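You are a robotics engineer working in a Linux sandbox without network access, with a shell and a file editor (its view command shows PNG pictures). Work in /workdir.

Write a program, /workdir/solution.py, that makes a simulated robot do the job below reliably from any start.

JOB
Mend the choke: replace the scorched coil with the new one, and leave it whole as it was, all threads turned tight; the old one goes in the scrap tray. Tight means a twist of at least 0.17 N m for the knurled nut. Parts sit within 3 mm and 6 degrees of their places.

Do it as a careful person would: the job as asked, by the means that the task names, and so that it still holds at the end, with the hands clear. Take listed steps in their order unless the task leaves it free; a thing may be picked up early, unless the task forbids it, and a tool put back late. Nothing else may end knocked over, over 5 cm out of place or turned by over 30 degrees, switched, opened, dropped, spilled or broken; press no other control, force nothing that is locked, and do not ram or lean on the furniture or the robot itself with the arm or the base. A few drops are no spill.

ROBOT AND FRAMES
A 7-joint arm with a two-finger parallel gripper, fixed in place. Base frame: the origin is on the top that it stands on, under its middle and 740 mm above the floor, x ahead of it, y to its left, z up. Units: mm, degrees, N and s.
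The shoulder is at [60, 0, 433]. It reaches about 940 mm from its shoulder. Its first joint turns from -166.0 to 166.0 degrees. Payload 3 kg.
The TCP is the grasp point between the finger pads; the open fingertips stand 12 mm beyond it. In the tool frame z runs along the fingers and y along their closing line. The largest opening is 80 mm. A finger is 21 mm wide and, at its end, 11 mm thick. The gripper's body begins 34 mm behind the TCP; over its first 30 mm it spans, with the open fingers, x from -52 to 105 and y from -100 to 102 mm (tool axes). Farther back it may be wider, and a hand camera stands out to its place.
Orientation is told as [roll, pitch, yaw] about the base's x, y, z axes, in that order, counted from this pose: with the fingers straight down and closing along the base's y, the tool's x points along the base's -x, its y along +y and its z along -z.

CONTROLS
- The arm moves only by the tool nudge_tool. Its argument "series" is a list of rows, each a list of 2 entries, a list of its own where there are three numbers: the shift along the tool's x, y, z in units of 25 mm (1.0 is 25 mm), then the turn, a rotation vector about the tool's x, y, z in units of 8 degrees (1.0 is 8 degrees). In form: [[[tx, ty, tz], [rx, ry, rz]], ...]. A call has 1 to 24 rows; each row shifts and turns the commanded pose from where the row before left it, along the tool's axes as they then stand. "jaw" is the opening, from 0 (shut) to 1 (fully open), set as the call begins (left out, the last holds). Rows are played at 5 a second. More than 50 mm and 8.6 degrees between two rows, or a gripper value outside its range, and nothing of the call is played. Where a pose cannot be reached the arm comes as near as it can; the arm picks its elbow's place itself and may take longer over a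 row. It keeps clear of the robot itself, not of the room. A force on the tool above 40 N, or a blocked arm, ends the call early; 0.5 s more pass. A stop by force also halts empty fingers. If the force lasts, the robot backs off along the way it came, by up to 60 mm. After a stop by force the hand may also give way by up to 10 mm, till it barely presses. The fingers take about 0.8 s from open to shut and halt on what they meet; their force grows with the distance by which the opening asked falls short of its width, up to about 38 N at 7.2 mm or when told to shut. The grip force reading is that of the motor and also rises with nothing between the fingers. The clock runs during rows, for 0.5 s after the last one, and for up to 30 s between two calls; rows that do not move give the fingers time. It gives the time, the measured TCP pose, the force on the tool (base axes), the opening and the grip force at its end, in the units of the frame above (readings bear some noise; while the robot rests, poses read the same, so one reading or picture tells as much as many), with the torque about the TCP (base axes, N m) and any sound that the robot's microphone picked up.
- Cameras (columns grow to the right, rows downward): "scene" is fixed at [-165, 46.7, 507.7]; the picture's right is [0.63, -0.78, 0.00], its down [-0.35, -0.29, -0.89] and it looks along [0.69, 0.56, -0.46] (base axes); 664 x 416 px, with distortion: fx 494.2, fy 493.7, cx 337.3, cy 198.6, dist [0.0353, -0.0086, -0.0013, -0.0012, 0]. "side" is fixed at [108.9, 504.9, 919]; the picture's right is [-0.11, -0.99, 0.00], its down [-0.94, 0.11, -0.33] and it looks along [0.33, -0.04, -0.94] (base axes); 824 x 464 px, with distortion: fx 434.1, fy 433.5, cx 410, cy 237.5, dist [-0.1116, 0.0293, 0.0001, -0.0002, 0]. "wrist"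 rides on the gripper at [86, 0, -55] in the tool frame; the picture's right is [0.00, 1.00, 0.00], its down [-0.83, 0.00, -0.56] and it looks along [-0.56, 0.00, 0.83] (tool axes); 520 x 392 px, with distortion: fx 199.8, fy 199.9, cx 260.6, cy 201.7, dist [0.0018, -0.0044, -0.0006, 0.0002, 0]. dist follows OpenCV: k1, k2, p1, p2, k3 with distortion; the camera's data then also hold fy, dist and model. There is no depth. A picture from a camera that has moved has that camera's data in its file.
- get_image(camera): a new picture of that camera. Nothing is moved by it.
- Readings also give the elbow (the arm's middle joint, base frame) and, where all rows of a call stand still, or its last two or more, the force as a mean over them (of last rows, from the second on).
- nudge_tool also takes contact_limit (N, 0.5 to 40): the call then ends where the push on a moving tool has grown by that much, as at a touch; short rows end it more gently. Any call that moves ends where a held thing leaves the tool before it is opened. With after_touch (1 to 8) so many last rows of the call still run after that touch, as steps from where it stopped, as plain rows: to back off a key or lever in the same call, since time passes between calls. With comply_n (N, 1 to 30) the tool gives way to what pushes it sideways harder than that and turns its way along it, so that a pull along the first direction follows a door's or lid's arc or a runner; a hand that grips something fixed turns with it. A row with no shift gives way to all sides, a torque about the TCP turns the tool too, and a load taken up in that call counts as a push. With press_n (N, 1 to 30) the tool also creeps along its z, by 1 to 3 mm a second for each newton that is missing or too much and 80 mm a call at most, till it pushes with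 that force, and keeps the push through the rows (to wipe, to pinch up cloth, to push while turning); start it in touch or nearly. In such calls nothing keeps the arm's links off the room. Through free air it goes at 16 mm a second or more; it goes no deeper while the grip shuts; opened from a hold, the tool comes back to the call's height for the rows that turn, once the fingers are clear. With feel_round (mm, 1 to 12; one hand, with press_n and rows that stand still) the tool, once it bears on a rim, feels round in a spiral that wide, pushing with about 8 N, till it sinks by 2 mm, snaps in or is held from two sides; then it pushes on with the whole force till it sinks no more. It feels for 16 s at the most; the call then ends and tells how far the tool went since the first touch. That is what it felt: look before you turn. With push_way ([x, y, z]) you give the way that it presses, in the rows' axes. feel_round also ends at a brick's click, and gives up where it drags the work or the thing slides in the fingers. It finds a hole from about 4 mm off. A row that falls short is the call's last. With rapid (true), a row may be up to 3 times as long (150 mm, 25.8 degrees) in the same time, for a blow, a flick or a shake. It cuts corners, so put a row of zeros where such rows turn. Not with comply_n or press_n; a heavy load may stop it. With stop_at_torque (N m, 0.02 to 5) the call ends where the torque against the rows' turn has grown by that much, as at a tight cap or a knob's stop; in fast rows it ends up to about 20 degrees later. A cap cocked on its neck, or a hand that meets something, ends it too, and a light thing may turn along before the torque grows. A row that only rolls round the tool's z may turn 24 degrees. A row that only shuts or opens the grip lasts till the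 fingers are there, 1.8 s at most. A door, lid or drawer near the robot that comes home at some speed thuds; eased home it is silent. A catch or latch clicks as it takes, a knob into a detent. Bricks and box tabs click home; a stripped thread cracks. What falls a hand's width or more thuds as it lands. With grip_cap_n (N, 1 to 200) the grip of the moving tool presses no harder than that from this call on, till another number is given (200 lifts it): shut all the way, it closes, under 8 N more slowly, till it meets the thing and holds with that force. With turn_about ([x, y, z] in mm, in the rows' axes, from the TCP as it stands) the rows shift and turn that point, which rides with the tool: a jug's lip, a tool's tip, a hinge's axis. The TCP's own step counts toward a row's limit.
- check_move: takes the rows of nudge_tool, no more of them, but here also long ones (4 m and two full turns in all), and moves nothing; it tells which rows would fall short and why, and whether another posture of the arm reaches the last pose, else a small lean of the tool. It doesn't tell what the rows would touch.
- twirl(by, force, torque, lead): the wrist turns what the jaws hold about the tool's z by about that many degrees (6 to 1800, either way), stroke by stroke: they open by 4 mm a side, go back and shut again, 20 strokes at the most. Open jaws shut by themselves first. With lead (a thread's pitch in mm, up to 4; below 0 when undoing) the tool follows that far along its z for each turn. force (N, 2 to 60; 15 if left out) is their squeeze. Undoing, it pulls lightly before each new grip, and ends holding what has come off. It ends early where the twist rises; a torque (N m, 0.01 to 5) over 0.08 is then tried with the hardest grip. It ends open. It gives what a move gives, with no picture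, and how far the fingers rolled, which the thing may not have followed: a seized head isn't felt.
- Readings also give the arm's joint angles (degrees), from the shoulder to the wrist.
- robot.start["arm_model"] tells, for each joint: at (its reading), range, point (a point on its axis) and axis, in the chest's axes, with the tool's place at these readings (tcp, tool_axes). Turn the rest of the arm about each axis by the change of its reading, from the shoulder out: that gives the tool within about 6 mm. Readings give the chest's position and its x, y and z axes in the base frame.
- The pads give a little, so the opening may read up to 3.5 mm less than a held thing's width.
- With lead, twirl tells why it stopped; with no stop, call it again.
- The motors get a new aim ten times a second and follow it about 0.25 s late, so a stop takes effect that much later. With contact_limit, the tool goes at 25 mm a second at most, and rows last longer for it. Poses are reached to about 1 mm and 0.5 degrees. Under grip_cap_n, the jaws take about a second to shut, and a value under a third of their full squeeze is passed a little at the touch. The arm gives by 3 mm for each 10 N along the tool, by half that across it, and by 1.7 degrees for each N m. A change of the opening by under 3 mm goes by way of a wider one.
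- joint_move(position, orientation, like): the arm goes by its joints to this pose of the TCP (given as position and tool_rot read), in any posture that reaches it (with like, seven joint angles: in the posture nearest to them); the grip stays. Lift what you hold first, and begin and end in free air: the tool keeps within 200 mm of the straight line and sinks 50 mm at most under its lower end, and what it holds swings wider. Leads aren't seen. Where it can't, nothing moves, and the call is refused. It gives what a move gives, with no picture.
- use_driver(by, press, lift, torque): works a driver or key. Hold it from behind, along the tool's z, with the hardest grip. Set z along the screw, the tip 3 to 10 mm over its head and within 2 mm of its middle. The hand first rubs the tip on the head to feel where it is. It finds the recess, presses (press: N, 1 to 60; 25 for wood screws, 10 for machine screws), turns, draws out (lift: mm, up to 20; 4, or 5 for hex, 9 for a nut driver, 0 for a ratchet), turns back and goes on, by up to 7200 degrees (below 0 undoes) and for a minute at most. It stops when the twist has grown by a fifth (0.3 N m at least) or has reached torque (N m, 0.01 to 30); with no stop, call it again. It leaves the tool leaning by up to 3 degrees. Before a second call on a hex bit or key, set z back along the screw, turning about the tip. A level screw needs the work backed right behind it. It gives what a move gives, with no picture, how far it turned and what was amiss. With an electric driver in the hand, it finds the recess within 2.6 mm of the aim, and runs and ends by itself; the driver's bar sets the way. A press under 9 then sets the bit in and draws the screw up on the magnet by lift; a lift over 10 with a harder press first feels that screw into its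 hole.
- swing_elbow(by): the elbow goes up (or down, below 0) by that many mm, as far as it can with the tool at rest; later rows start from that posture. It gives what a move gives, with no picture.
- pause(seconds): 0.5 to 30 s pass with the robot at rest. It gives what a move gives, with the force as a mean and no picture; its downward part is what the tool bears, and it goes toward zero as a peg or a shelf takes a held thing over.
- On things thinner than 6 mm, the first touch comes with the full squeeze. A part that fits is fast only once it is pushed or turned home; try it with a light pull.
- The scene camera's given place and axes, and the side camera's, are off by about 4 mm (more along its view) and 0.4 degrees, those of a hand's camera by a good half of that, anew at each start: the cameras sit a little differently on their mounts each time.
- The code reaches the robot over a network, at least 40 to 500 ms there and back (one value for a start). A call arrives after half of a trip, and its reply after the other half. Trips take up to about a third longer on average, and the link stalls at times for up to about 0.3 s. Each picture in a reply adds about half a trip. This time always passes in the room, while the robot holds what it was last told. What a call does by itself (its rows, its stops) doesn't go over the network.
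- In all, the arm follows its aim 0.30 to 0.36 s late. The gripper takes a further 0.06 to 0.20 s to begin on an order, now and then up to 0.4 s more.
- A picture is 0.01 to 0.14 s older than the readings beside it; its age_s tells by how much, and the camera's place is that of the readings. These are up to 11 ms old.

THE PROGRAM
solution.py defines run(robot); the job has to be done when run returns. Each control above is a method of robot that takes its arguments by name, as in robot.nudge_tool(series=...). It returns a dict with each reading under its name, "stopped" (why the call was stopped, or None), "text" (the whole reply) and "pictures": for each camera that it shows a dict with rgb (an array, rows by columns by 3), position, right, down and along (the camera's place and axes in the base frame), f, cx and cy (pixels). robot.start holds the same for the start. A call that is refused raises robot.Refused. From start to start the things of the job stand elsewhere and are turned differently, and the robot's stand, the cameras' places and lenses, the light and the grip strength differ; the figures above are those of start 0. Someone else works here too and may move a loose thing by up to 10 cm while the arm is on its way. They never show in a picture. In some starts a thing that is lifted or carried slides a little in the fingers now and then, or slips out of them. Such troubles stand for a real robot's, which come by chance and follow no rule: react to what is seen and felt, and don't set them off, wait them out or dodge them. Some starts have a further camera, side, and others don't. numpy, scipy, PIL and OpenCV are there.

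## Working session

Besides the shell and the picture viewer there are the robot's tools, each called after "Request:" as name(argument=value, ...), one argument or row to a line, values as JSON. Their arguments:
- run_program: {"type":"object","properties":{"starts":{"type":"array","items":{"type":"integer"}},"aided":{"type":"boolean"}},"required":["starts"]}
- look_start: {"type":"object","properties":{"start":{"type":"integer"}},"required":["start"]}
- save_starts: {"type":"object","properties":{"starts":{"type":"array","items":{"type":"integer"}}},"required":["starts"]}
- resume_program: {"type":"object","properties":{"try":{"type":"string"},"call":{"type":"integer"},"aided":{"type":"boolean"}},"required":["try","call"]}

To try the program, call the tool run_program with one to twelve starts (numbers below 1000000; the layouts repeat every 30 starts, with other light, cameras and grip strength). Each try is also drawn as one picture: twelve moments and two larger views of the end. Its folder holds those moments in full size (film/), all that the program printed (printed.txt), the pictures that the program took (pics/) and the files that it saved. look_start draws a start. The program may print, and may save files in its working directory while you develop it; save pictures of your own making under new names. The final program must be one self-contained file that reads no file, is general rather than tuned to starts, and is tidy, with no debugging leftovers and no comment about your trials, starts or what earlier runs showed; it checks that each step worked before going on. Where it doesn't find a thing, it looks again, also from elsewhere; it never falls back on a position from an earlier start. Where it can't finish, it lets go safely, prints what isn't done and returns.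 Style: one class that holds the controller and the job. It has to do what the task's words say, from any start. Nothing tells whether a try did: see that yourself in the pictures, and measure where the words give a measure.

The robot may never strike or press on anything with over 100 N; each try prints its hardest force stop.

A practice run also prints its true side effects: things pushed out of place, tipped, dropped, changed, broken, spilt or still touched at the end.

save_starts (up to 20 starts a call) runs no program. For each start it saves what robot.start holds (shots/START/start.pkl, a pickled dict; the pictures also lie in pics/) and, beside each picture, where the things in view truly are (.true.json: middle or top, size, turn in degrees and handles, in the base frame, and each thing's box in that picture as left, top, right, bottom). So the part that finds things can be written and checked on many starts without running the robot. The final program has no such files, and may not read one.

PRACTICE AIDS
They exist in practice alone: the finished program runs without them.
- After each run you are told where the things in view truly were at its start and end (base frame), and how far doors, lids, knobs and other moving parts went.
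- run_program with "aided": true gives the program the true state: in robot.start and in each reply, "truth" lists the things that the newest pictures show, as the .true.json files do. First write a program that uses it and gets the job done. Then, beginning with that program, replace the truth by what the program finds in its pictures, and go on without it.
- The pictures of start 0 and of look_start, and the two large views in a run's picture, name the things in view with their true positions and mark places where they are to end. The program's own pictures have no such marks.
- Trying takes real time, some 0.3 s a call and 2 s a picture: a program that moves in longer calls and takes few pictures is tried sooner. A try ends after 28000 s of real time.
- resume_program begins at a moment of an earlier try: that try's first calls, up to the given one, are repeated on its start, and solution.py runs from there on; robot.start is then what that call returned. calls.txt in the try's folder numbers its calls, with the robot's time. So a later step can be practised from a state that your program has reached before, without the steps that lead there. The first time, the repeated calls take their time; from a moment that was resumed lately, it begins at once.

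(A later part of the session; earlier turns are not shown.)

```bash
cd /workdir && cat dev/p1_geom.py
```

```text
"""Mend the line choke: take it apart, swap the scorched coil for the new one, build it up again.

Lengths are in mm, angles in degrees, forces in N and twists in N m.  A pose is a 4 x 4 matrix
from a thing's own frame (origin in the middle of its foot, x along it, z up) to the base frame.
"""
import re
from itertools import product
from types import SimpleNamespace as Record

import cv2
import numpy as np
from scipy.ndimage import maximum_filter1d
from scipy.spatial.transform import Rotation

# ------------------------------------------------------------------------------------ geometry

UP = np.array([0.0, 0.0, 1.0])


def wrap(angle, period=360):
    return (angle + period / 2) % period - period / 2


def ray(angle):
    angle = np.radians(angle)
    return np.stack([np.cos(angle), np.sin(angle), np.zeros_like(angle)], axis=-1)


def at_height(point, height):
    return np.array([point[0], point[1], height], float)


def apart(a, b):
    return float(np.hypot(a[0] - b[0], a[1] - b[1]))


def turn(vector):
    return Rotation.from_rotvec(vector, degrees=True).as_matrix()


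def turn_between(axes, other):
    return Rotation.from_matrix(axes.T @ other).as_rotvec(degrees=True)


def frame(position, axes=np.eye(3)):
    pose = np.eye(4)
    pose[:3, :3], pose[:3, 3] = axes, position
    return pose


def upright(position, yaw=0.0):
    return frame(position, turn(UP * yaw))


def nudged(pose, step):
    return pose @ frame(step[:3], turn(step[3:]))


def raised(pose, by):
    return frame(UP * by) @ pose


def lifted_to(pose, height):
    return raised(pose, height - pose[2, 3])


def pivoted(pose, point, vector):
    """A pose turned about one of its own points, by a rotation vector in its own axes."""
    return pose @ frame(point, turn(vector)) @ frame(-np.asarray(point, float))


def apply(pose, points):
    return np.asarray(points, float) @ pose[:3, :3].T + pose[:3, 3]


def spot(pose):
    return pose[:3, 3].copy()


def heading(pose):
    return float(np.degrees(np.arctan2(pose[1, 0], pose[0, 0])))


def tilt(pose):
    return float(np.degrees(np.arccos(np.clip(pose[2, 2], -1, 1))))


def inverse(pose):
    return frame(-pose[:3, :3].T @ pose[:3, 3], pose[:3, :3].T)


# -------------------------------------------------------------------------------------- shapes

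def line(start, end, spacing=3.0):
    """Samples along an edge, each a point followed by the edge's direction."""
    start, end = np.array(start, float), np.array(end, float)
    length = np.linalg.norm(end - start)
    count = max(1, round(length / spacing))
    points = start + np.outer((np.arange(count) + 0.5) / count, end - start)
    return np.hstack([points, np.tile((end - start) / length, (count, 1))])


def circle(diameter, x, z):
    angles = np.linspace(0, 360, 4 * max(4, round(diameter / 3)), endpoint=False)
    return np.hstack([ray(angles) * diameter / 2 + [x, 0, z], ray(angles + 90)])


def loop(outline, z):
    return np.vstack([line([*a, z], [*b, z]) for a, b in zip(outline, np.roll(outline, -1, 0))])


def rectangle(length, width, corner=0.0):
    """An outline, anticlockwise, with its corners cut off or not."""
    x, y = length / 2, width / 2
    half = [[x, corner - y], [x, y - corner], [x - corner, y], [corner - x, y]]
    half = np.array(half if corner else half[:2])
    return np.vstack([half, -half])


def prism(outline, low, high, edges, round_about=None, hollow=0):
    """A convex solid: the planes that bound it, for hiding things, and its edges."""
    sides = np.roll(outline, -1, 0) - outline
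    normals = np.c_[sides[:, 1], -sides[:, 0]] / np.linalg.norm(sides, axis=1)[:, None]
    planes = np.c_[normals, np.zeros(len(normals)), (normals * outline).sum(1)]
    planes = np.vstack([planes, [0, 0, 1, high], [0, 0, -1, -low]])
    return Record(planes=planes, edges=np.vstack(edges), low=low, high=high, round=round_about,
                  hollow=hollow)


def block(length, width, low, high, corner=0.0, holes=(0, 0), rim=0, hollow=0):
    outline = rectangle(length, width, corner)
    edges = [loop(outline, high), loop(outline, low)]
    offset, diameter = holes
    if diameter:
        edges += [circle(diameter, x, high) for x in (-offset, offset)]
    if rim:
        edges.append(loop(rectangle(length - 2 * rim, width - 2 * rim, corner), high))
    return prism(outline, low, high, edges, hollow=hollow)


def drum(diameter, low, high, x=0.0, bore=0.0):
    outline = ray(np.arange(0, 360, 22.5))[:, :2] * diameter / 2 + [x, 0]
    edges = [circle(diameter, x, high), circle(diameter, x, low)]
    if bore:
        edges.append(circle(bore, x, high))
    return prism(outline, low, high, edges, (x, diameter / 2))


def flanks(solid, eye):
    """The two upright lines that bound a round solid as seen from the eye."""
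    x, radius = solid.round
    distance = apart(eye, (x, 0))
    if distance < radius * 1.2:
        return []
    facing = np.degrees(np.arctan2(eye[1], eye[0] - x))
    spread = np.degrees(np.arccos(radius / distance))
    feet = ray(facing + np.array([-spread, spread])) * radius + [x, 0, 0]
    return [line(foot + UP * solid.low, foot + UP * solid.high) for foot in feet]


def hidden(points, eye, body):
    """Which points have a solid of the body between them and the eye, all in the body's frame."""
    result = np.zeros(len(points), bool)
    for pose, solid in body:
        normals = solid.planes[:, :3] @ pose[:3, :3].T
        room = solid.planes[:, 3] - 0.4 - (points - pose[:3, 3]) @ normals.T
        rate = (eye - points) @ normals.T
        reach = room / np.where(np.abs(rate) < 1e-9, 1e-9, rate)
        enter = np.where(rate < 0, reach, 0).max(1)
        leave = np.where(rate >= 0, reach, 1).min(1)
        result |= enter < leave
    return result


def outline_from(body, eye, others=()):
    """The edge samples of a body, a list of (pose, solid), that the eye can see."""
    samples = []
    for pose, solid in body:
        own = [solid.edges] + (flanks(solid, apply(inverse(pose), eye)) if solid.round else [])
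        own = np.vstack(own)
        samples.append(np.hstack([apply(pose, own[:, :3]), own[:, 3:] @ pose[:3, :3].T]))
    samples = np.vstack(samples)
    return samples[~hidden(samples[:, :3], eye, [*body, *others])]


def placed(solids, pose=np.eye(4)):
    return [(pose, solid) for solid in solids]


# ------------------------------------------------------------------------------------ pictures

def view_of(picture):
    axes = np.array([picture["right"], picture["down"], picture["along"]], float).T
    rgb = np.asarray(picture["rgb"], np.float32)
    return Record(
        camera=frame(picture["position"], Rotation.from_matrix(axes).as_matrix()),
        image=cv2.GaussianBlur(rgb, (0, 0), 0.6),
        clear=cv2.erode(np.ones(rgb.shape[:2], np.uint8), np.ones((7, 7), np.uint8),
                        borderValue=0),
        focal=np.array([picture["f"], picture.get("fy", picture["f"])]),
        centre=np.array([picture["cx"], picture["cy"]]),
        dist=list(picture.get("dist", [0, 0, 0, 0])),
    )


def pixels(view, local):
    """Pixels of points in the camera's frame; those behind or far beside it fall outside."""
    depth = np.maximum(local[..., 2], 1e-3)
    x, y = np.clip(local[..., 0] / depth, -1.9, 1.9), np.clip(local[..., 1] / depth, -1.9, 1.9)
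    k1, k2, p1, p2 = view.dist[:4]
    square = x * x + y * y
    gain = np.maximum(1 + k1 * square + k2 * square * square, 0.8)
    bent = np.stack([x * gain + 2 * p1 * x * y + p2 * (square + 2 * x * x),
                     y * gain + 2 * p2 * x * y + p1 * (square + 2 * y * y)], axis=-1)
    return np.where(local[..., 2:] > 1, bent * view.focal + view.centre, -99.0)


def project(view, points):
    return pixels(view, apply(inverse(view.camera), points))


def sample(image, where, blend=cv2.INTER_LINEAR, border=cv2.BORDER_REPLICATE):
    if not where.size:
        return np.zeros(where.shape[:-1] + image.shape[2:], image.dtype)
    grid = np.asarray(where, np.float32).reshape(len(where), -1, 2)
    values = cv2.remap(image, grid, None, blend, borderMode=border)
    return values.reshape(where.shape[:-1] + image.shape[2:])


def in_sight(view, where):
    return sample(view.clear, where, cv2.INTER_NEAREST, cv2.BORDER_CONSTANT) > 0


def mask_hand(view, tool, opening):
    """Blank the fingers and the gripper's body in a picture of the wrist camera."""
    gap = opening / 2
    slabs = [((-12, 12), (gap - 1, gap + 15), (-12, 13)), ((-13, 13), (gap, gap + 31), (-36, -10))]
    for xs, ys, zs in slabs:
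        for side in (-1, 1):
            corners = apply(tool, [(x, side * y, z) for x in xs for y in ys for z in zs])
            hull = cv2.convexHull(project(view, corners).round().astype(np.int32))
            cv2.fillConvexPoly(view.clear, hull, 0)
    view.clear[int(project(view, apply(tool, [(0, 0, -26)]))[0, 1]):] = 0


def edges_across(view, where, across, span):
    """The four plainest edges within span pixels across each expected one: how far off they
    lie, and how plain they are from 0 to 1."""
    steps = np.arange(-span - 1, span + 1.01, 0.5)
    along = across[:, ::-1] * [1, -1]
    track = where[:, None] + steps[:, None] * across[:, None]
    profile = sum(sample(view.image, track + shift * along[:, None], cv2.INTER_CUBIC)
                  for shift in (-1, 0, 1)) / 3
    slope = np.linalg.norm(profile[:, 2:] - profile[:, :-2], axis=2)
    before, middle, after = slope[:, :-2], slope[:, 1:-1], slope[:, 2:]
    contrast = (middle / (profile[:, 2:-2].mean(2) + 25)) ** 2
    plain = np.where((middle >= before) & (middle > after), contrast / (contrast + 0.004), 0)
    between = 0.5 * (after - before) / np.maximum(2 * middle - before - after, 1e-6)
    offset = steps[2:-2] + 0.5 * np.clip(between, -0.5, 0.5)
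    best = np.argsort(-plain, axis=1)[:, :4]
    return np.take_along_axis(offset, best, 1), np.take_along_axis(plain, best, 1)


def edge_terms(view, camera, body, pose, others, span):
    """For each edge sample in sight: four offsets, their plainness, and how a step of the body
    (six numbers) or of the camera (six more) would move the sample across its edge."""
    local = inverse(camera) @ pose
    samples = outline_from(body, spot(inverse(local)), [(inverse(pose) @ p, s) for p, s in others])
    points, seen = samples[:, :3], apply(local, samples[:, :3])
    where = pixels(view, seen)
    along = pixels(view, apply(local, points + 0.1 * samples[:, 3:])) - where
    length = np.linalg.norm(along, axis=1)
    keep = (length > 1e-3) & in_sight(view, where)
    if not keep.any():
        return np.zeros((0, 20))
    points, seen, where = points[keep], seen[keep], where[keep]
    across = along[keep, ::-1] * [1, -1] / length[keep, None]
    pull = np.stack([((pixels(view, seen + 0.01 * axis) - where) * across).sum(1) / 0.01
                     for axis in np.eye(3)], axis=1)
    own = pull @ local[:3, :3]
    return np.hstack([*edges_across(view, where, across, span), own,
                      np.radians(np.cross(points, own)), -pull, -np.radians(np.cross(seen, pull))])


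def fit(views, body, pose, slack, others=(), mount_slack=(0,) * 6, spans=(8, 4, 2.5)):
    """Lay a body's edges on those in the pictures.  slack says how far each of the six parts of
    its pose may give, mount_slack the same for the camera's seat.  The score is the share of
    the edges in sight that were found where they belong."""
    scale = np.array([*slack, *mount_slack], float)
    total = np.zeros(12)
    for span in spans:
        terms = np.vstack([edge_terms(view, nudged(view.camera, total[6:]), body,
                                      nudged(pose, total[:6]), others, span) for view in views])
        if len(terms) < 12:
            return Record(pose=pose, mount=np.zeros(6), score=0.0, count=0)
        offset, plain, effect = terms[:, :4], terms[:, 4:8], terms[:, 8:] * scale
        step = np.zeros(12)
        for blur in np.geomspace(span / 2, max(span / 6, 0.6), 12):
            match = plain * np.exp(-0.5 * ((offset - (effect @ step)[:, None]) / blur) ** 2)
            share = match / (match.sum(1, keepdims=True) + 0.3)
            normal = effect.T @ (effect * share.sum(1, keepdims=True)) + np.eye(12)
            step = np.linalg.solve(normal, effect.T @ (share * offset).sum(1) - total / (scale + 1e-9))
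        total += step * scale
    return Record(pose=nudged(pose, total[:6]), mount=total[6:],
                  score=float(match.max(1).mean()), count=len(terms))


def plan_grid(centre, reach, cell):
    """Points of the table's plane round a centre; rows run along y and columns along x."""
    steps = np.arange(-round(reach / cell), round(reach / cell) + 1) * cell
    x, y = np.meshgrid(centre[0] + steps, centre[1] + steps)
    return np.stack([x, y, np.zeros_like(x)], axis=-1)


def edge_maps(views, grid):
    """For eight directions, how plainly the pictures show such an edge at each grid point."""
    maps = np.zeros((8,) + grid.shape[:2], np.float32)
    looks = np.zeros(grid.shape[:2], np.float32)
    for view in views:
        where = project(view, grid)
        flat, seen = sample(view.image, where), in_sight(view, where)
        level = cv2.blur(flat.mean(2), (3, 3)) + 25
        dx, dy = (cv2.Sobel(flat, cv2.CV_32F, *order, scale=1 / 8) / level[..., None]
                  for order in ((1, 0), (0, 1)))
        xx, xy, yy = (dx * dx).sum(2), (dx * dy).sum(2), (dy * dy).sum(2)
        for index, (c, s, _) in enumerate(ray(np.arange(8) * 22.5 + 90)):
            share = (c * c * xx + 2 * c * s * xy + s * s * yy) / (xx + yy + 0.002)
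            maps[index] += cv2.GaussianBlur(share ** 3, (0, 0), 0.7) * seen
        looks += seen
    return maps / (looks + 0.3)


def candidates(views, body, centre, reach, cell, yaws, count):
    """The poses on the table, within reach of a centre, where the body's top edges show best."""
    samples = outline_from(body, UP * 1e5)
    samples = samples[np.abs(samples[:, 5]) < 0.1]
    heights = samples[:, 2].round()
    levels = [z for z in set(heights) if np.mean(heights == z) > 0.12]
    samples = samples[np.isin(heights, levels)]
    samples = samples[::max(1, len(samples) // 120)]
    rim = int(np.linalg.norm(samples[:, :2], axis=1).max() / cell) + 2
    grid = plan_grid(centre, reach + rim * cell, cell)
    maps = {z: edge_maps(views, grid + UP * z) for z in levels}
    size = len(grid) - 2 * rim
    best, best_yaw = np.zeros((size, size), np.float32), np.zeros((size, size))
    for yaw in yaws:
        shifts = (samples[:, :3] @ turn(UP * yaw).T / cell).round().astype(int) + rim
        ways = np.degrees(np.arctan2(samples[:, 4], samples[:, 3])) + yaw
        score = np.zeros_like(best)
        for (x, y, _), way, z in zip(shifts, ways, samples[:, 2].round()):
            score += maps[z][round(way / 22.5) % 8, y:y + size, x:x + size]
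        best_yaw[score > best] = yaw
        best = np.maximum(best, score)
    poses = []
    for _ in range(count):
        y, x = np.unravel_index(best.argmax(), best.shape)
        poses.append(upright(grid[y + rim, x + rim], best_yaw[y, x]))
        cv2.circle(best, (int(x), int(y)), int(12 / cell), -1, -1)
    return poses


def colour_at(views, points):
    """The middling colour of these points, over the pictures that show them."""
    colours = [sample(v.image, where)[in_sight(v, where)]
               for v in views for where in [project(v, points)]]
    colours = np.vstack(colours)
    return np.median(colours, axis=0) if len(colours) else np.zeros(3)
```

```bash
cd /workdir && cat dev/p2_parts.py dev/p3_map.py
```

```text
# --------------------------------------------------------------------------------------- parts

FINGERS_DOWN = np.diag([-1.0, 1.0, -1.0])
LEGS = (-60.0, 0.0, 60.0)
STUDS = (-102.0, 102.0)
CORE = [block(240, 84, 0, 8), block(150, 26, 8, 22),
        *(drum(5.5, 8, 113, x) for x in STUDS), *(drum(20, 22, 67, x) for x in LEGS),
        *(drum(4.8, 67, 88, x) for x in (LEGS[0], LEGS[2]))]
TRAY = [block(120, 120, 0, 30, corner=4, rim=5, hollow=26)]
NUT = [drum(24.2, 8, 20, bore=7), drum(14, 0, 8)]
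CLAMP = [block(226, 23.8, 0, 10, corner=5, holes=(102, 8))]
INSULATOR = [block(150, 22, 0, 10, corner=1.5, holes=(60, 7))]
YOKE = [block(150, 26, 0, 14, holes=(60, 7))]
RING = [drum(34, 0, 11, bore=24)]
COIL = [drum(44, 0, 34, bore=23.4)]


def part(name, solids, size, grip, seat, entry, tint):
    """size is length, width and height, grip the TCP's height over the foot, seat the foot's x
    and z in the choke, entry the foot's height as the holes meet their posts, and tint a test of
    the top's red, green and blue.  The long bar is held off its middle, so that the camera sees
    one of its holes.  place is "seat", "hand", "bench", "tray", "astray" or "lost"."""
    length, width, height = size
    across = np.linspace(-0.3, 0.3, 15) * length * (length != width)
    face = np.c_[across, np.zeros(15), np.full(15, height)]
    if length == width:
        face += ray(np.arange(15) * 24) * 0.42 * width
    return Record(name=name, solids=solids, length=length, width=width, height=height,
                  round=length == width, threaded=solids is NUT, tint=tint, face=face,
                  points=np.vstack([solid.edges[:, :3] for solid in solids]),
                  waist=UP * (solids[0].low + solids[0].high) / 2,
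                  grip=frame([-12 * (length > 200), 0, grip], FINGERS_DOWN),
                  seat=np.array([seat[0], 0.0, seat[1]]), entry=entry,
                  place="seat", pose=None, park=None, facing=None, off=0.0, tried=[])


def nut_on(stud):
    return part("knurled nut", NUT, (24.2, 24.2, 20), 15.5, (stud, 101), 113,
                lambda r, g, b: r > 1.05 * b or r > 225)


def coil_on(leg, name):
    return part(name, COIL, (44, 44, 34), 36, (leg, 22), 67, lambda r, g, b: r > 1.2 * b)


def ring_on(leg):
    return part("spacer ring", RING, (34, 34, 11), 13.5, (leg, 56), 67, lambda r, g, b: r < 1.4 * b)


def bars():
    """From the top down."""
    return [
        part("clamp bar", CLAMP, (226, 24, 10), 13.5, (0, 91), 113, lambda r, g, b: r < 1.3 * b),
        part("insulating bar", INSULATOR, (150, 22, 10), 13.5, (0, 81), 88,
             lambda r, g, b: r > 1.12 * g),
        part("iron yoke", YOKE, (150, 26, 14), 14, (0, 67), 88, lambda r, g, b: r < 1.12 * g),
    ]


def scrap_tray():
    return part("scrap tray", TRAY, (120, 120.1, 30), 0, (0, 0), 0, lambda r, g, b: r > 1.25 * g)


def alike(part, pose):
    """The poses that a part's symmetry makes the same as this one."""
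    if part.round and 10 < tilt(pose) < 170:
        pose = pose @ upright(UP * 0, np.degrees(np.arctan2(pose[2, 1], pose[2, 0])))
    sides = [pose] if part.threaded else [pose, pivoted(pose, part.waist, [0, 180, 0])]
    return [side @ upright(UP * 0, spin) for side in sides
            for spin in range(0, 360, 15 if part.round else 180)]


# ----------------------------------------------------------------------------------- bench map

CELL = 5.0
GRID = plan_grid((0, 0), 1000, CELL)


def cells(points):
    """Column and row in GRID of each point."""
    index = ((np.asarray(points)[..., :2] - GRID[0, 0, :2]) / CELL).round().astype(np.int32)
    return index.clip(0, len(GRID) - 1)


def look_up(plan, points):
    index = cells(points)
    return plan[index[..., 1], index[..., 0]]


def patch(pose, length, width, ahead=0.0):
    """Points that fill a rectangle in a pose's frame, its middle that far along x."""
    x, y = np.meshgrid(np.linspace(-length / 2, length / 2, int(length / 3) + 2) + ahead,
                       np.linspace(-width / 2, width / 2, int(width / 3) + 2))
    return apply(pose, np.c_[x.ravel(), y.ravel(), np.zeros(x.size)])


def stamp(points):
    plan = np.zeros(GRID.shape[:2], bool)
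    index = cells(points)
    plan[index[:, 1], index[:, 0]] = True
    return plan


def room(blocked):
    """How far each cell is from the nearest blocked one."""
    return cv2.distanceTransform((~blocked).astype(np.uint8), cv2.DIST_L2, 5) * CELL


def closed(plan, gap):
    return room(room(plan) > gap) > gap


def relief_of(body):
    """How high a body stands on each cell."""
    relief = np.zeros(GRID.shape[:2], np.float32)
    for pose, solid in body:
        points = apply(pose, solid.edges[:, :3])
        index = cells(points)
        top = float(points[:, 2].max() - solid.hollow)
        relief = np.maximum(relief, cv2.fillConvexPoly(0 * relief, cv2.convexHull(index), top))
        np.maximum.at(relief, (index[:, 1], index[:, 0]), points[:, 2])
    return relief


def spread(relief, by):
    size = 2 * round(by / CELL) + 1
    return cv2.dilate(relief, cv2.getStructuringElement(cv2.MORPH_ELLIPSE, (size, size)))


def overlap(relief, points):
    """How far a set of points has to rise to be clear of the relief."""
    return (look_up(relief, points) - points[..., 2]).max(-1)


def ground_in(view, seeds, body):
    """Three masks of a picture: bare bench or floor (wide smooth areas of about the seed points'
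    colour), what the known body covers, and sharp edges."""
    covered = np.zeros_like(view.clear)
    for pose, solid in body:
        where = project(view, apply(pose, solid.edges[:, :3]))
        where = where[(where != -99).all(1)]
        if len(where):
            cv2.fillConvexPoly(covered, cv2.convexHull(where.round().astype(np.int32)), 1)
    covered = cv2.dilate(covered, np.ones((9, 9), np.uint8))
    tone = np.log(view.image + 20)
    fine = cv2.GaussianBlur(tone, (0, 0), 0.7) - cv2.GaussianBlur(tone, (0, 0), 4)
    slope = sum(cv2.Sobel(fine, cv2.CV_32F, *order, scale=1 / 8) ** 2 for order in ((1, 0), (0, 1)))
    slope = np.sqrt(slope.mean(2))
    smooth = cv2.erode(((slope < 0.016) & (view.clear > covered)).astype(np.uint8), np.ones((3, 3)))
    _, labels, stats, _ = cv2.connectedComponentsWithStats(smooth, connectivity=4)
    where = project(view, seeds)
    tones = sample(tone, where)[sample(smooth, where, cv2.INTER_NEAREST, cv2.BORDER_CONSTANT) > 0]
    if len(tones) < 20:
        return None
    bare, off = np.zeros_like(covered), tone - np.median(tones, axis=0)
    for label in 1 + np.flatnonzero(stats[1:, cv2.CC_STAT_AREA] > 800):
        typical = np.median(off[labels == label], axis=0)
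        if np.ptp(typical) < 0.16 and -0.4 < typical.mean() < 0.32 - 2 * np.ptp(typical):
            bare[labels == label] = 1
    bare[off.mean(2) < -0.55] = 0
    return cv2.dilate(bare, np.ones((5, 5))), covered, (slope > 0.011).astype(np.uint8)


def inside_rim(rim, inside):
    """The cells on the same side as a point of each long straight line in the rim."""
    result = None
    for _ in range(3):
        lines = cv2.HoughLines(rim.astype(np.uint8), 1, np.pi / 720, 45)
        if lines is None:
            break
        reach, angle = lines[0, 0]
        side = (GRID - GRID[0, 0]) @ ray(np.degrees(angle)) - reach * CELL
        side *= np.sign(look_up(side, inside))
        rim = rim & (np.abs(side) > 4 * CELL)
        result = side > 0 if result is None else result & (side > 0)
    return result


def map_bench(views, body, inside):
    """Where the bench can take a part, and where nothing but the known body stands up from it.
    A place in the air is free if a picture shows bare ground, or that body, behind it."""
    distance = room(relief_of(body) > 0)
    seeds = GRID[(distance > 10) & (distance < 30)]
    counts = np.zeros(GRID.shape[:2] + (3,))
    through = {40: np.zeros(GRID.shape[:2], bool), 85: np.zeros(GRID.shape[:2], bool)}
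    for view in views:
        masks = ground_in(view, seeds, body)
        if masks is None:
            continue
        bare, covered, sharp = masks
        open_to_view = view.clear > covered
        shown = np.dstack([bare, sharp & open_to_view, open_to_view])
        eye = spot(view.camera)
        steep = np.linalg.norm(GRID - at_height(eye, 0), axis=2, keepdims=True) < 1.5 * eye[2]
        counts += steep * sample(shown, project(view, GRID), cv2.INTER_NEAREST, cv2.BORDER_CONSTANT)
        for height, free in through.items():
            where = project(view, GRID + UP * height)
            free |= sample(bare | covered, where, cv2.INTER_NEAREST, cv2.BORDER_CONSTANT) > 0
    bare, sharp = (counts[..., i] / np.maximum(counts[..., 2], 1) for i in (0, 1))
    bench = closed((bare > 0.45) | (distance < 18), 10)
    within = inside_rim((sharp > 0.55) & (cv2.blur(sharp, (13, 13)) < 0.42) & bench, inside)
    bench &= distance < 70 if within is None else within
    labels = cv2.connectedComponents(bench.astype(np.uint8), connectivity=4)[1]
    return labels == look_up(labels, inside), closed(through[40] & through[85], 10)
```

```bash
cd /workdir && sed -n 1,480p dev/p4_job.py
```

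```text
# ----------------------------------------------------------------------------------------- arm

SHOULDER = np.array([60.0, 0.0, 433.0])
WRIST_REACH = (225, 710)      # from the shoulder
ROLL_RANGE = (-98, 202)       # the wrist's range of yaw, counted from the hand's bearing
NUT_REACH = (310, 780)        # radii at which the hand can turn a nut with the fingers down
LEAN_RANGE = np.array([[-30, -32, 0], [30, 45, 0]])     # about the tool's axes, near the bench
OVER_CHOKE = 145              # a height of the TCP that clears the choke
OVER_ALL = 330                # and one that clears everything on the bench
CLUTTER = 105                 # the height allowed for what is seen to stand up, but is not known
THREAD = 6.0                  # turns, of 1 mm each, from a stud's first thread to the nut's seat
TIGHT = 0.27
MOUNT_SLACK = (2, 2, 3, 0.2, 0.2, 0.2)
STUD_FEET = np.array([[x, 0, 0] for x in STUDS])
ATTEMPTS = [(0, 0, 0), (0, 0, 0), (0, 0, 0.5), (0, 0, -0.5),    # along, across, twist
            (1, 0, 0), (-1, 0, 0), (0, 1, 0), (0, -1, 0)]

Setback = InterruptedError    # an attempt went wrong; look again and retry


def bearing(point):
    point = np.asarray(point)
    return np.degrees(np.arctan2(point[..., 1], point[..., 0] - SHOULDER[0]))


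def radius(point):
    point = np.asarray(point)
    return np.hypot(point[..., 0] - SHOULDER[0], point[..., 1])


def around(distance, direction, height):
    return at_height(SHOULDER + ray(direction) * distance, height)


def overreach(point, fingers):
    """How far the wrist is out of its reach with the TCP at a point and the fingers this way."""
    back = SHOULDER - point + 207 * fingers
    wrist = np.hypot((back * fingers).sum(-1), np.linalg.norm(np.cross(back, fingers), axis=-1) - 88)
    return np.abs(wrist - wrist.clip(*WRIST_REACH))


def reachable(hand):
    """The same pose, but leaning in or out as far as the arm needs to get there."""
    leans = np.arange(-45, 45.1, 0.5)
    axes = turn(np.outer(leans, ray(bearing(spot(hand)) + 90))) @ hand[:3, :3]
    return frame(spot(hand), axes[np.argmin(np.abs(leans) + 60 * overreach(spot(hand), axes[:, :, 2]))])


def hand_at(point, yaw):
    return frame(point, turn(UP * yaw) @ FINGERS_DOWN)


def unwound(point, yaw):
    """A yaw as the wrist counts it at a point, without a jump anywhere in its range."""
    middle = bearing(point) + np.mean(ROLL_RANGE)
    return middle + wrap(yaw - middle)


def roll_left(point, yaw):
    """How far the wrist is from the nearer end of its range; below 0 it is beyond it."""
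    return np.ptp(ROLL_RANGE) / 2 - np.abs(wrap(yaw - bearing(point) - np.mean(ROLL_RANGE)))


def yaw_of(hand):
    axes = hand[:3, :3] @ FINGERS_DOWN
    yaw = np.degrees(np.arctan2(axes[1, 0] - axes[0, 1], axes[0, 0] + axes[1, 1]))
    return float(unwound(spot(hand), yaw))


def lean_of(hand):
    """The turn about its own axes that has taken the hand from pointing straight down."""
    return turn_between(turn(UP * yaw_of(hand)) @ FINGERS_DOWN, hand[:3, :3])


def route(start, goal, step):
    """Poses of the hand along a straight line, close enough together to be rows."""
    first, last = (np.r_[spot(hand), yaw_of(hand), lean_of(hand)] for hand in (start, goal))
    count = max(1, int(np.ceil(np.linalg.norm(last[:3] - first[:3]) / step)))
    while count < 200:
        poses = [reachable(hand_at(between[:3], between[3]) @ frame(UP * 0, turn(between[4:])))
                 for between in np.linspace(first, last, count + 1)[1:]]
        worst = max(np.linalg.norm(turn_between(a[:3, :3], b[:3, :3]))
                    for a, b in zip([start, *poses], poses))
        if worst < 8.4:
            return poses
        count = max(count + 1, int(count * worst / 8.4))
    raise Setback("the hand is askew")


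def underside(opening, spacing=5):
    """Points on the lower faces of the fingers and of the gripper's body, in the tool frame."""
    gap = opening / 2
    faces = [(-10, 10, gap, gap + 11, 12), (-10, 10, gap, gap + 19, -2), (-12, 12, gap, gap + 26, -11),
             (-13, 13, gap + 15, gap + 56, -22), (-28, 28, 0, 104, -33), (-40, 40, 0, 90, -42),
             (-52, 70, 0, 35, -45), (68, 98, 0, 22, -49)]
    return np.array([(x, side * y, z) for x0, x1, y0, y1, z in faces for side in (-1, 1)
                     for x in np.linspace(x0, x1, int((x1 - x0) / spacing) + 2)
                     for y in np.linspace(y0, y1, int((y1 - y0) / spacing) + 2)])


def righting(in_hand):
    """The lean that brings a held part as near to upright as the bench allows, and the tilt
    that is left."""
    wanted = turn_between(FINGERS_DOWN, in_hand[:3, :3].T)
    lean = wanted.clip(*LEAN_RANGE)
    return lean, float(np.linalg.norm(wanted - lean))


def standing(part, in_hand, foot, yaw):
    """The hand's pose that stands a held part on a point."""
    hand = hand_at(UP * 0, yaw) @ frame(UP * 0, turn(righting(in_hand)[0]))
    lowest = apply(hand @ in_hand, part.points)[:, 2].min()
    return frame(foot - at_height(apply(hand @ in_hand, part.waist), lowest), hand[:3, :3])


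def grasps(part):
    """All the ways to have a loose part squarely between the pads, with the hand about upright."""
    shifts = [0] if part.round else np.linspace(-1, 1, 9) * (part.length / 2 - 12)
    pitches = range(-180, 180, 15) if part.round else range(-45, 46, 15)
    ways = [([0, pitch, 0], part.width) for pitch in pitches]
    ways += [([side, 0, 0], part.height) for side in (-90, 90)]
    for pose in alike(part, part.pose):
        for vector, width in ways:
            hand = pivoted(pose, part.waist, vector) @ frame(part.waist, FINGERS_DOWN)
            lean = lean_of(hand)
            if hand[2, 2] < 0 and np.abs(lean - lean.clip(*LEAN_RANGE)).max() < 2:
                if not any(vector):
                    yield Record(hand=pose @ part.grip, pose=pose, width=width, shift=0, usual=True)
                for shift in shifts:
                    yield Record(hand=frame(pose[:3, 0] * shift) @ hand, pose=pose, width=width,
                                 shift=shift, usual=False)


class ChokeRepair:
    """The controller and the job."""

    def __init__(self, robot):
        self.robot, self.reading = robot, robot.start
        self.aim, self.doubt = self.tool(), 0.1
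        self.mount = inverse(self.tool()) @ view_of(robot.start["pictures"]["wrist"]).camera
        self.views, self.trail = [], []
        self.choke = self.bench = self.free = None
        self.held = self.in_hand = None
        self.held_width = 0.0
        self.nuts = [nut_on(x) for x in STUDS]
        self.bars = bars()
        self.rings = [ring_on(x) for x in LEGS]
        self.coils = [coil_on(x, "coil") for x in LEGS]
        self.new_coil, self.tray = coil_on(0, "new coil"), scrap_tray()
        self.new_coil.place = self.tray.place = "lost"
        self.parts = [*self.nuts, *self.bars, *self.rings, *self.coils, self.new_coil, self.tray]

    # ---------------------------------------------------------------------------------- moving

    def tool(self):
        axes = Rotation.from_euler("xyz", self.reading["tool_rot"], degrees=True).as_matrix()
        return frame(self.reading["position"], axes @ FINGERS_DOWN)

    def yaw(self):
        return yaw_of(self.aim)

    def play(self, poses, **options):
        """Take the commanded pose through these poses; False if the arm stopped before the end."""
        for first in range(0, len(poses), 24):
            batch = poses[first:first + 24]
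            steps = [inverse(a) @ b for a, b in zip([self.aim, *batch], batch)]
            rows = [[(spot(step) / 25).round(5).tolist(),
                     (turn_between(np.eye(3), step[:3, :3]) / 8).round(5).tolist()] for step in steps]
            self.reading = self.robot.nudge_tool(series=rows, **options)
            short = re.search(r"out of reach\D*(\d+)", self.reading["text"])
            if self.reading["stopped"] or "press_n" in options:
                self.aim, self.doubt = self.tool(), 4.0
            elif short:
                self.aim, self.doubt = batch[int(short.group(1)) - 1], 4.0
            else:
                self.aim = batch[-1]
                self.doubt += 0.3 * (sum(np.linalg.norm(spot(step)) for step in steps) / 300) ** 2
            self.check_hold()
            if self.reading["stopped"] or short:
                return False
        return True

    def check_hold(self):
        part = self.held
        if part and self.reading["opening"] < self.held_width - 6:
            part.pose, part.place, self.held = self.tool() @ self.in_hand, "lost", None
            raise Setback(f"the {part.name} slipped out of the fingers")

    def sweep(self, poses, **options):
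        """Go through poses in free air.  Rows are relative, so the commanded pose is reckoned;
        at the end that reckoning is drawn toward the measured pose."""
        if not self.play(poses, **options):
            raise Setback("the arm was stopped on its way")
        gain = self.doubt / (self.doubt + 1)
        error = inverse(self.aim) @ self.tool()
        self.aim = nudged(self.aim, gain * np.r_[spot(error), turn_between(np.eye(3), error[:3, :3])])
        self.doubt *= 1 - gain

    def move(self, goal, step, **options):
        return self.play(route(self.aim, goal, step), **options)

    def glide(self, goal, step=45, **options):
        self.sweep(route(self.aim, goal, step), **options)

    def rise(self, height):
        if self.aim[2, 3] < height - 1:
            self.glide(lifted_to(self.aim, height), step=30 if self.held else 45)

    def roll(self, by, lead=0.0, **options):
        """Turn about the fingers (anticlockwise from above), once they have opened or shut;
        lead is a rise at the end."""
        count = max(1, int(np.ceil(abs(by) / 23.9)))
        poses = [nudged(self.aim, [0, 0, 0, 0, 0, -by * (i + 1) / count]) for i in range(count)]
        poses = [self.aim] * ("jaw" in options) + poses
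        return self.play(poses + [raised(poses[-1], lead)] * bool(lead), **options)

    def set_jaw(self, opening):
        self.play([self.aim] * 2, jaw=min(opening / 80, 1))

    def lower(self, goal, careful, force=3.0, fine=2.0):
        """Go down to a pose, the last stretch slowly; True if something was touched."""
        brink = raised(goal, careful)
        poses = route(self.aim, brink, 5) if self.aim[2, 3] > brink[2, 3] + 1 else [self.aim]
        return not self.play(poses + route(poses[-1], goal, fine), contact_limit=force)

    def by_joints(self, point, roll):
        """Go by the joints into a posture with the elbow upright; False if there is no way."""
        towards = float(bearing(point))
        try:
            self.reading = self.robot.joint_move(
                position=point.tolist(), orientation=[0, 0, float(wrap(towards + roll))],
                like=[towards, -15, 0, 145, 0, 50, -roll])
        except self.robot.Refused:
            return False
        self.aim, self.doubt = self.tool(), 1.0
        return True

    def swing(self, point):
        """Go to a point high over the bench; if the stand's mast is in the way, pass inside it."""
        detours = [around(200, bearing(spot(self.aim)) + side, 700) for side in (35, 70, 0, -35, -70)]
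        if not self.by_joints(point, -90):
            if not any(self.by_joints(via, -90) and self.by_joints(point, -90) for via in detours):
                raise Setback("the arm finds no way to the bench")

    def least_height(self, goal):
        """OVER_ALL if the way to a pose passes closer to something tall than its ends lie."""
        if self.free is None:
            return 0
        way = look_up(room(~self.free), np.linspace(spot(self.aim), spot(goal), 30))
        return OVER_ALL * (way.min() < min(way[0], way[-1], 100) - 25)

    def travel(self, goal, **options):
        """Take the empty hand up, across and down to a pose in free air."""
        turning = yaw_of(goal) - self.yaw()
        if apart(spot(self.aim), spot(goal)) > 15 or abs(turning) > 10:
            height = max(OVER_CHOKE, goal[2, 3], self.least_height(goal))
            self.rise(height)
            if abs(turning) > 45:
                low, high = bearing(spot(self.aim)) + np.array(ROLL_RANGE)
                self.roll(np.clip(yaw_of(goal), low, high) - self.yaw())
            self.glide(lifted_to(goal, height), **options)
            if height - goal[2, 3] < 1:
                return
        self.glide(goal, step=30, **options)

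    def carry(self, goal, floor=30):
        """Take the held part to just above a pose of the hand, as low as the things on the way
        allow, so that it cannot fall far."""
        relief = np.maximum(spread(self.relief(), 15), floor)
        points = np.vstack([underside(self.held_width, 10), apply(self.in_hand, self.held.points)])
        way = [self.aim, *route(self.aim, goal, 30)]
        need = np.array([hand[2, 3] + overlap(relief, apply(hand, points)) + 12 for hand in way])
        need = np.maximum(maximum_filter1d(need, 3), self.least_height(goal))
        heights = np.minimum(np.maximum.accumulate(need), np.maximum.accumulate(need[::-1])[::-1])
        poses = [self.aim]
        for hand, height in zip(way, heights):
            poses += route(poses[-1], lifted_to(hand, height), 40)
        self.sweep(poses[1:])

    def nearest_yaw(self, point, yaws):
        yaws = [float(unwound(point, yaw)) for yaw in yaws if roll_left(point, yaw) >= 0]
        return min(yaws, key=lambda yaw: abs(yaw - self.yaw()))

    # ---------------------------------------------------------------------------------- seeing

    def look(self):
        view = view_of(self.robot.get_image(camera="wrist")["pictures"]["wrist"])
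        view.tool = self.tool()
        view.camera = view.tool @ self.mount
        mask_hand(view, view.tool, self.reading["opening"])
        return view

    def look_round(self, point, facing):
        """Pictures from one point, with the hand turned to each side that the wrist allows."""
        yaws = sorted(unwound(point, yaw) for yaw in facing + np.arange(0, 360, 90)
                      if roll_left(point, yaw) >= 0)
        views = []
        for yaw in yaws[::1 if self.yaw() < np.mean(yaws) else -1]:
            self.travel(hand_at(point, yaw), jaw=1)
            views.append(self.look())
        return views

    def reseat_camera(self, step, views):
        self.mount = nudged(self.mount, step)
        for view in views:
            view.camera = view.tool @ self.mount

    def assembly(self, *without):
        """The core and the parts that are on it, in the choke's frame."""
        seated = [part for part in self.parts
                  if part.place == "seat" and not any(part is other for other in without)]
        return placed(CORE) + [(frame(part.seat + UP * part.off), solid)
                               for part in seated for solid in part.solids]

    def seat_of(self, part):
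        return self.choke @ frame(part.seat + UP * part.off)

    def loose(self, without=None):
        """The parts that lie about at known places, in the base frame."""
        return [(part.pose, solid) for part in self.parts for solid in part.solids
                if part.place in ("bench", "tray", "astray") and part is not without]

    def scene(self, without=None):
        """Everything whose place is known, in the base frame."""
        return [(self.choke @ pose, solid) for pose, solid in self.assembly(without)] + self.loose(without)

    def relief(self, without=None):
        return np.maximum(relief_of(self.scene(without)), np.float32(CLUTTER) * ~self.free)

    def search_choke(self, views, centre, reach, mount_slack=(0,) * 6):
        """The best fit of the choke within reach of a point, or None if there is no good one."""
        body = self.assembly()
        poses = candidates(views, body, centre, reach, 3, range(0, 180, 3), 3)
        if self.choke is not None:
            facing = heading(self.choke)
            poses = [self.choke] + [upright(spot(pose), facing + wrap(heading(pose) - facing, 180))
                                    for pose in poses]
        fits = [fit(views, body, pose, (5, 5, 0, 0, 0, 3), (), mount_slack) for pose in poses]
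        best = max(fits, key=lambda found: found.score + 0.03 * (found is fits[0]))
        return best if best.score > 0.38 and best.count > 250 else None

    def check_choke(self, view):
        """A setback, and a new study, if the picture does not show the choke where it was."""
        found = self.search_choke([view], spot(self.choke), 125)
        if found is None or np.abs(apply(inverse(self.choke) @ found.pose, STUD_FEET) - STUD_FEET).max() > 2.5:
            self.study_choke()
            raise Setback("the choke was not where it had been")

    def weigh_up(self, part, views, pose, slack):
        """Fit a part; its score is nil unless enough of it shows, and in the right colour."""
        found = fit(views, placed(part.solids), pose, slack, self.scene(part))
        if found.count < 40 or not part.tint(*colour_at(views, apply(found.pose, part.face))):
            found.score = 0.0
        return found

    def see(self, part, views, centre, reach):
        """Find a part that stands on the bench within reach of a point."""
        tray = part is self.tray
        yaws = [0] if part.round else range(0, 90 if tray else 180, 3)
        poses = candidates(views, placed(part.solids), centre, reach, 3 if tray else 2, yaws, 6)
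        poses += [part.pose] * (part.place == "bench")
        slack = (6, 6, 0, 0, 0, 0 if part.round else 4)
        taken = relief_of(self.scene(part)) > 6
        fits = [self.weigh_up(part, views, pose, slack) for pose in poses
                if tray or not look_up(taken, spot(pose))]
        fits = [found for found in fits if found.score > (0.3 if tray else 0.42)]
        if not fits:
            return False
        best = max(fits, key=lambda found: found.score - 0.0007 * min(apart(spot(found.pose), centre), 150))
        part.pose, part.place = best.pose, "bench"
        return True

    def on_seat(self, part, views):
        slack = (2, 2, 2, 0, 0, 0) if part.round else (2, 2, 2, 0, 2, 1)
        found = self.weigh_up(part, views, self.seat_of(part), slack)
        return found.score > 0.35 and np.linalg.norm(spot(found.pose) - spot(self.seat_of(part))) < 3

    def hunt(self, part):
        """Look for a part from above where it last was, then from further up and further off."""
        part.place = "lost"
        last = spot(part.pose)
        clear = GRID[(room(~self.free) > 100) & (radius(GRID) > 330) & (radius(GRID) < 770)]
        point = clear[np.linalg.norm(clear - at_height(last, 0), axis=1).argmin()]
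        views = self.look_round(at_height(point, 165), bearing(point) + 5)
        if not self.see(part, views, last, 200):
            raise RuntimeError(f"the {part.name} is nowhere to be seen")

    def first_bearing(self):
        """Toward the reddest spot in the first pictures, which is likely to be the tray."""
        redness = np.zeros(GRID.shape[:2], np.float32)
        for picture in self.robot.start["pictures"].values():
            view = view_of(picture)
            r, g, _ = sample(view.image, project(view, GRID + UP * 15), border=cv2.BORDER_CONSTANT).T
            redness += (r > 1.6 * g + 10).T
        redness = cv2.GaussianBlur(redness, (0, 0), 30 / CELL) * (radius(GRID) < 850)
        return float(bearing(GRID.reshape(-1, 3)[redness.argmax()])) if redness.any() else 0.0

    def survey(self):
        """Look all round from above until the choke, the new coil and the tray are found."""
        self.rise(390)
        first = self.first_bearing()
        for towards in np.clip(first + np.array([0, 50, -50, 100, -100]), -100, 95):
            self.swing(around(410, towards, 390))
            views = self.look_round(spot(self.aim), self.yaw())
            self.views += views
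            centre = around(500, towards, 0)
            found = self.choke is None and self.search_choke(views, centre, 400, MOUNT_SLACK)
            if found:
                self.choke = found.pose
                self.reseat_camera(found.mount, self.views)
            if self.choke is not None:
                wanted = [part for part in (self.tray, self.new_coil) if part.place == "lost"]
                if all([self.see(part, views, centre, 450) for part in wanted]):
                    return
        raise RuntimeError("the choke, the new coil and the tray were not all found")

    def study_choke(self):
        """Look at the choke from above and then from several sides: this places it, and the camera
        on the hand.  Parts that were put back may sit a little off, so they are left out."""
        for side in (0, 180, 90):
            point = at_height(spot(self.choke), OVER_ALL)
            self.travel(hand_at(point, self.nearest_yaw(point, self.yaw() + side + np.array([0, 70]))))
            overview = self.look()
            found = self.search_choke([overview], spot(self.choke), 200)
            if found:
                break
        else:
            raise Setback("the choke is not where it was")
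        self.choke = found.pose
        views = self.look_round(at_height(spot(self.choke), 175), heading(self.choke))
        put_back = [part for part in self.parts if part.pose is not None and part.place == "seat"]
        covers = [(self.seat_of(part), solid) for part in put_back for solid in part.solids]
        found = fit(views, self.assembly(*put_back), self.choke, (5, 5, 0, 0, 0, 3), covers,
                    MOUNT_SLACK, spans=(14, 8, 4, 2.5))
        if found.score < 0.42:
            raise Setback("the choke does not look the same from all sides")
        self.choke = found.pose
        self.views += [overview, *views]
        self.reseat_camera(found.mount, self.views)
        return views

    def scorched_leg(self, views):
        """The index of the coil whose winding is darkest."""
        def brightness(coil):
            winding = (ray(np.arange(0, 360, 15))[:, None] * 22 + np.outer([6, 12, 18, 24], UP))
            points = apply(self.choke, winding.reshape(-1, 3) + coil.seat)
            return max(colour_at([view], points[~hidden(points, spot(view.camera), self.scene())])[0]
                       for view in views if abs(wrap(heading(view.tool) - heading(self.choke), 180)) > 45)
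        return int(np.argmin([brightness(coil) for coil in self.coils]))

    # -------------------------------------------------------------------------------- planning

    def seat_yaws(self, part):
        """Bars are held lengthwise, and the same way round each time; rings and coils askew,
        which keeps the camera off the studs."""
        point = spot(self.seat_of(part))
        if part.threaded:
            return [float(bearing(point) + ROLL_RANGE[1])]
        for sides in ([part.facing], (35, 145, 215, 325) if part.round else (0, 180)):
            yaws = [heading(self.choke) + side for side in sides if side is not None]
            yaws = [float(unwound(point, yaw)) for yaw in yaws if roll_left(point, yaw) >= 0]
            if yaws:
                return yaws

    def booked(self, part):
        """The relief, with the other parts' places and the room that the fingers need there."""
        relief = self.relief(part)
        for other in self.parts:
            pose = other.pose if other.place == "bench" else other.park
            if other is not part and other is not self.tray and pose is not None:
                area = stamp(patch(pose, other.length, other.width)) | stamp(patch(pose, 22, other.width + 30))
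                relief = np.maximum(relief, area * np.float32(other.height))
        return relief

    def parking_costs(self, part, in_hand, feet, yaw, reliefs):
        """What speaks against standing a part at these points.  One that is not upright yet needs
        room for the hand to lean both ways."""
        hand = standing(part, in_hand, UP * 0, yaw)
```

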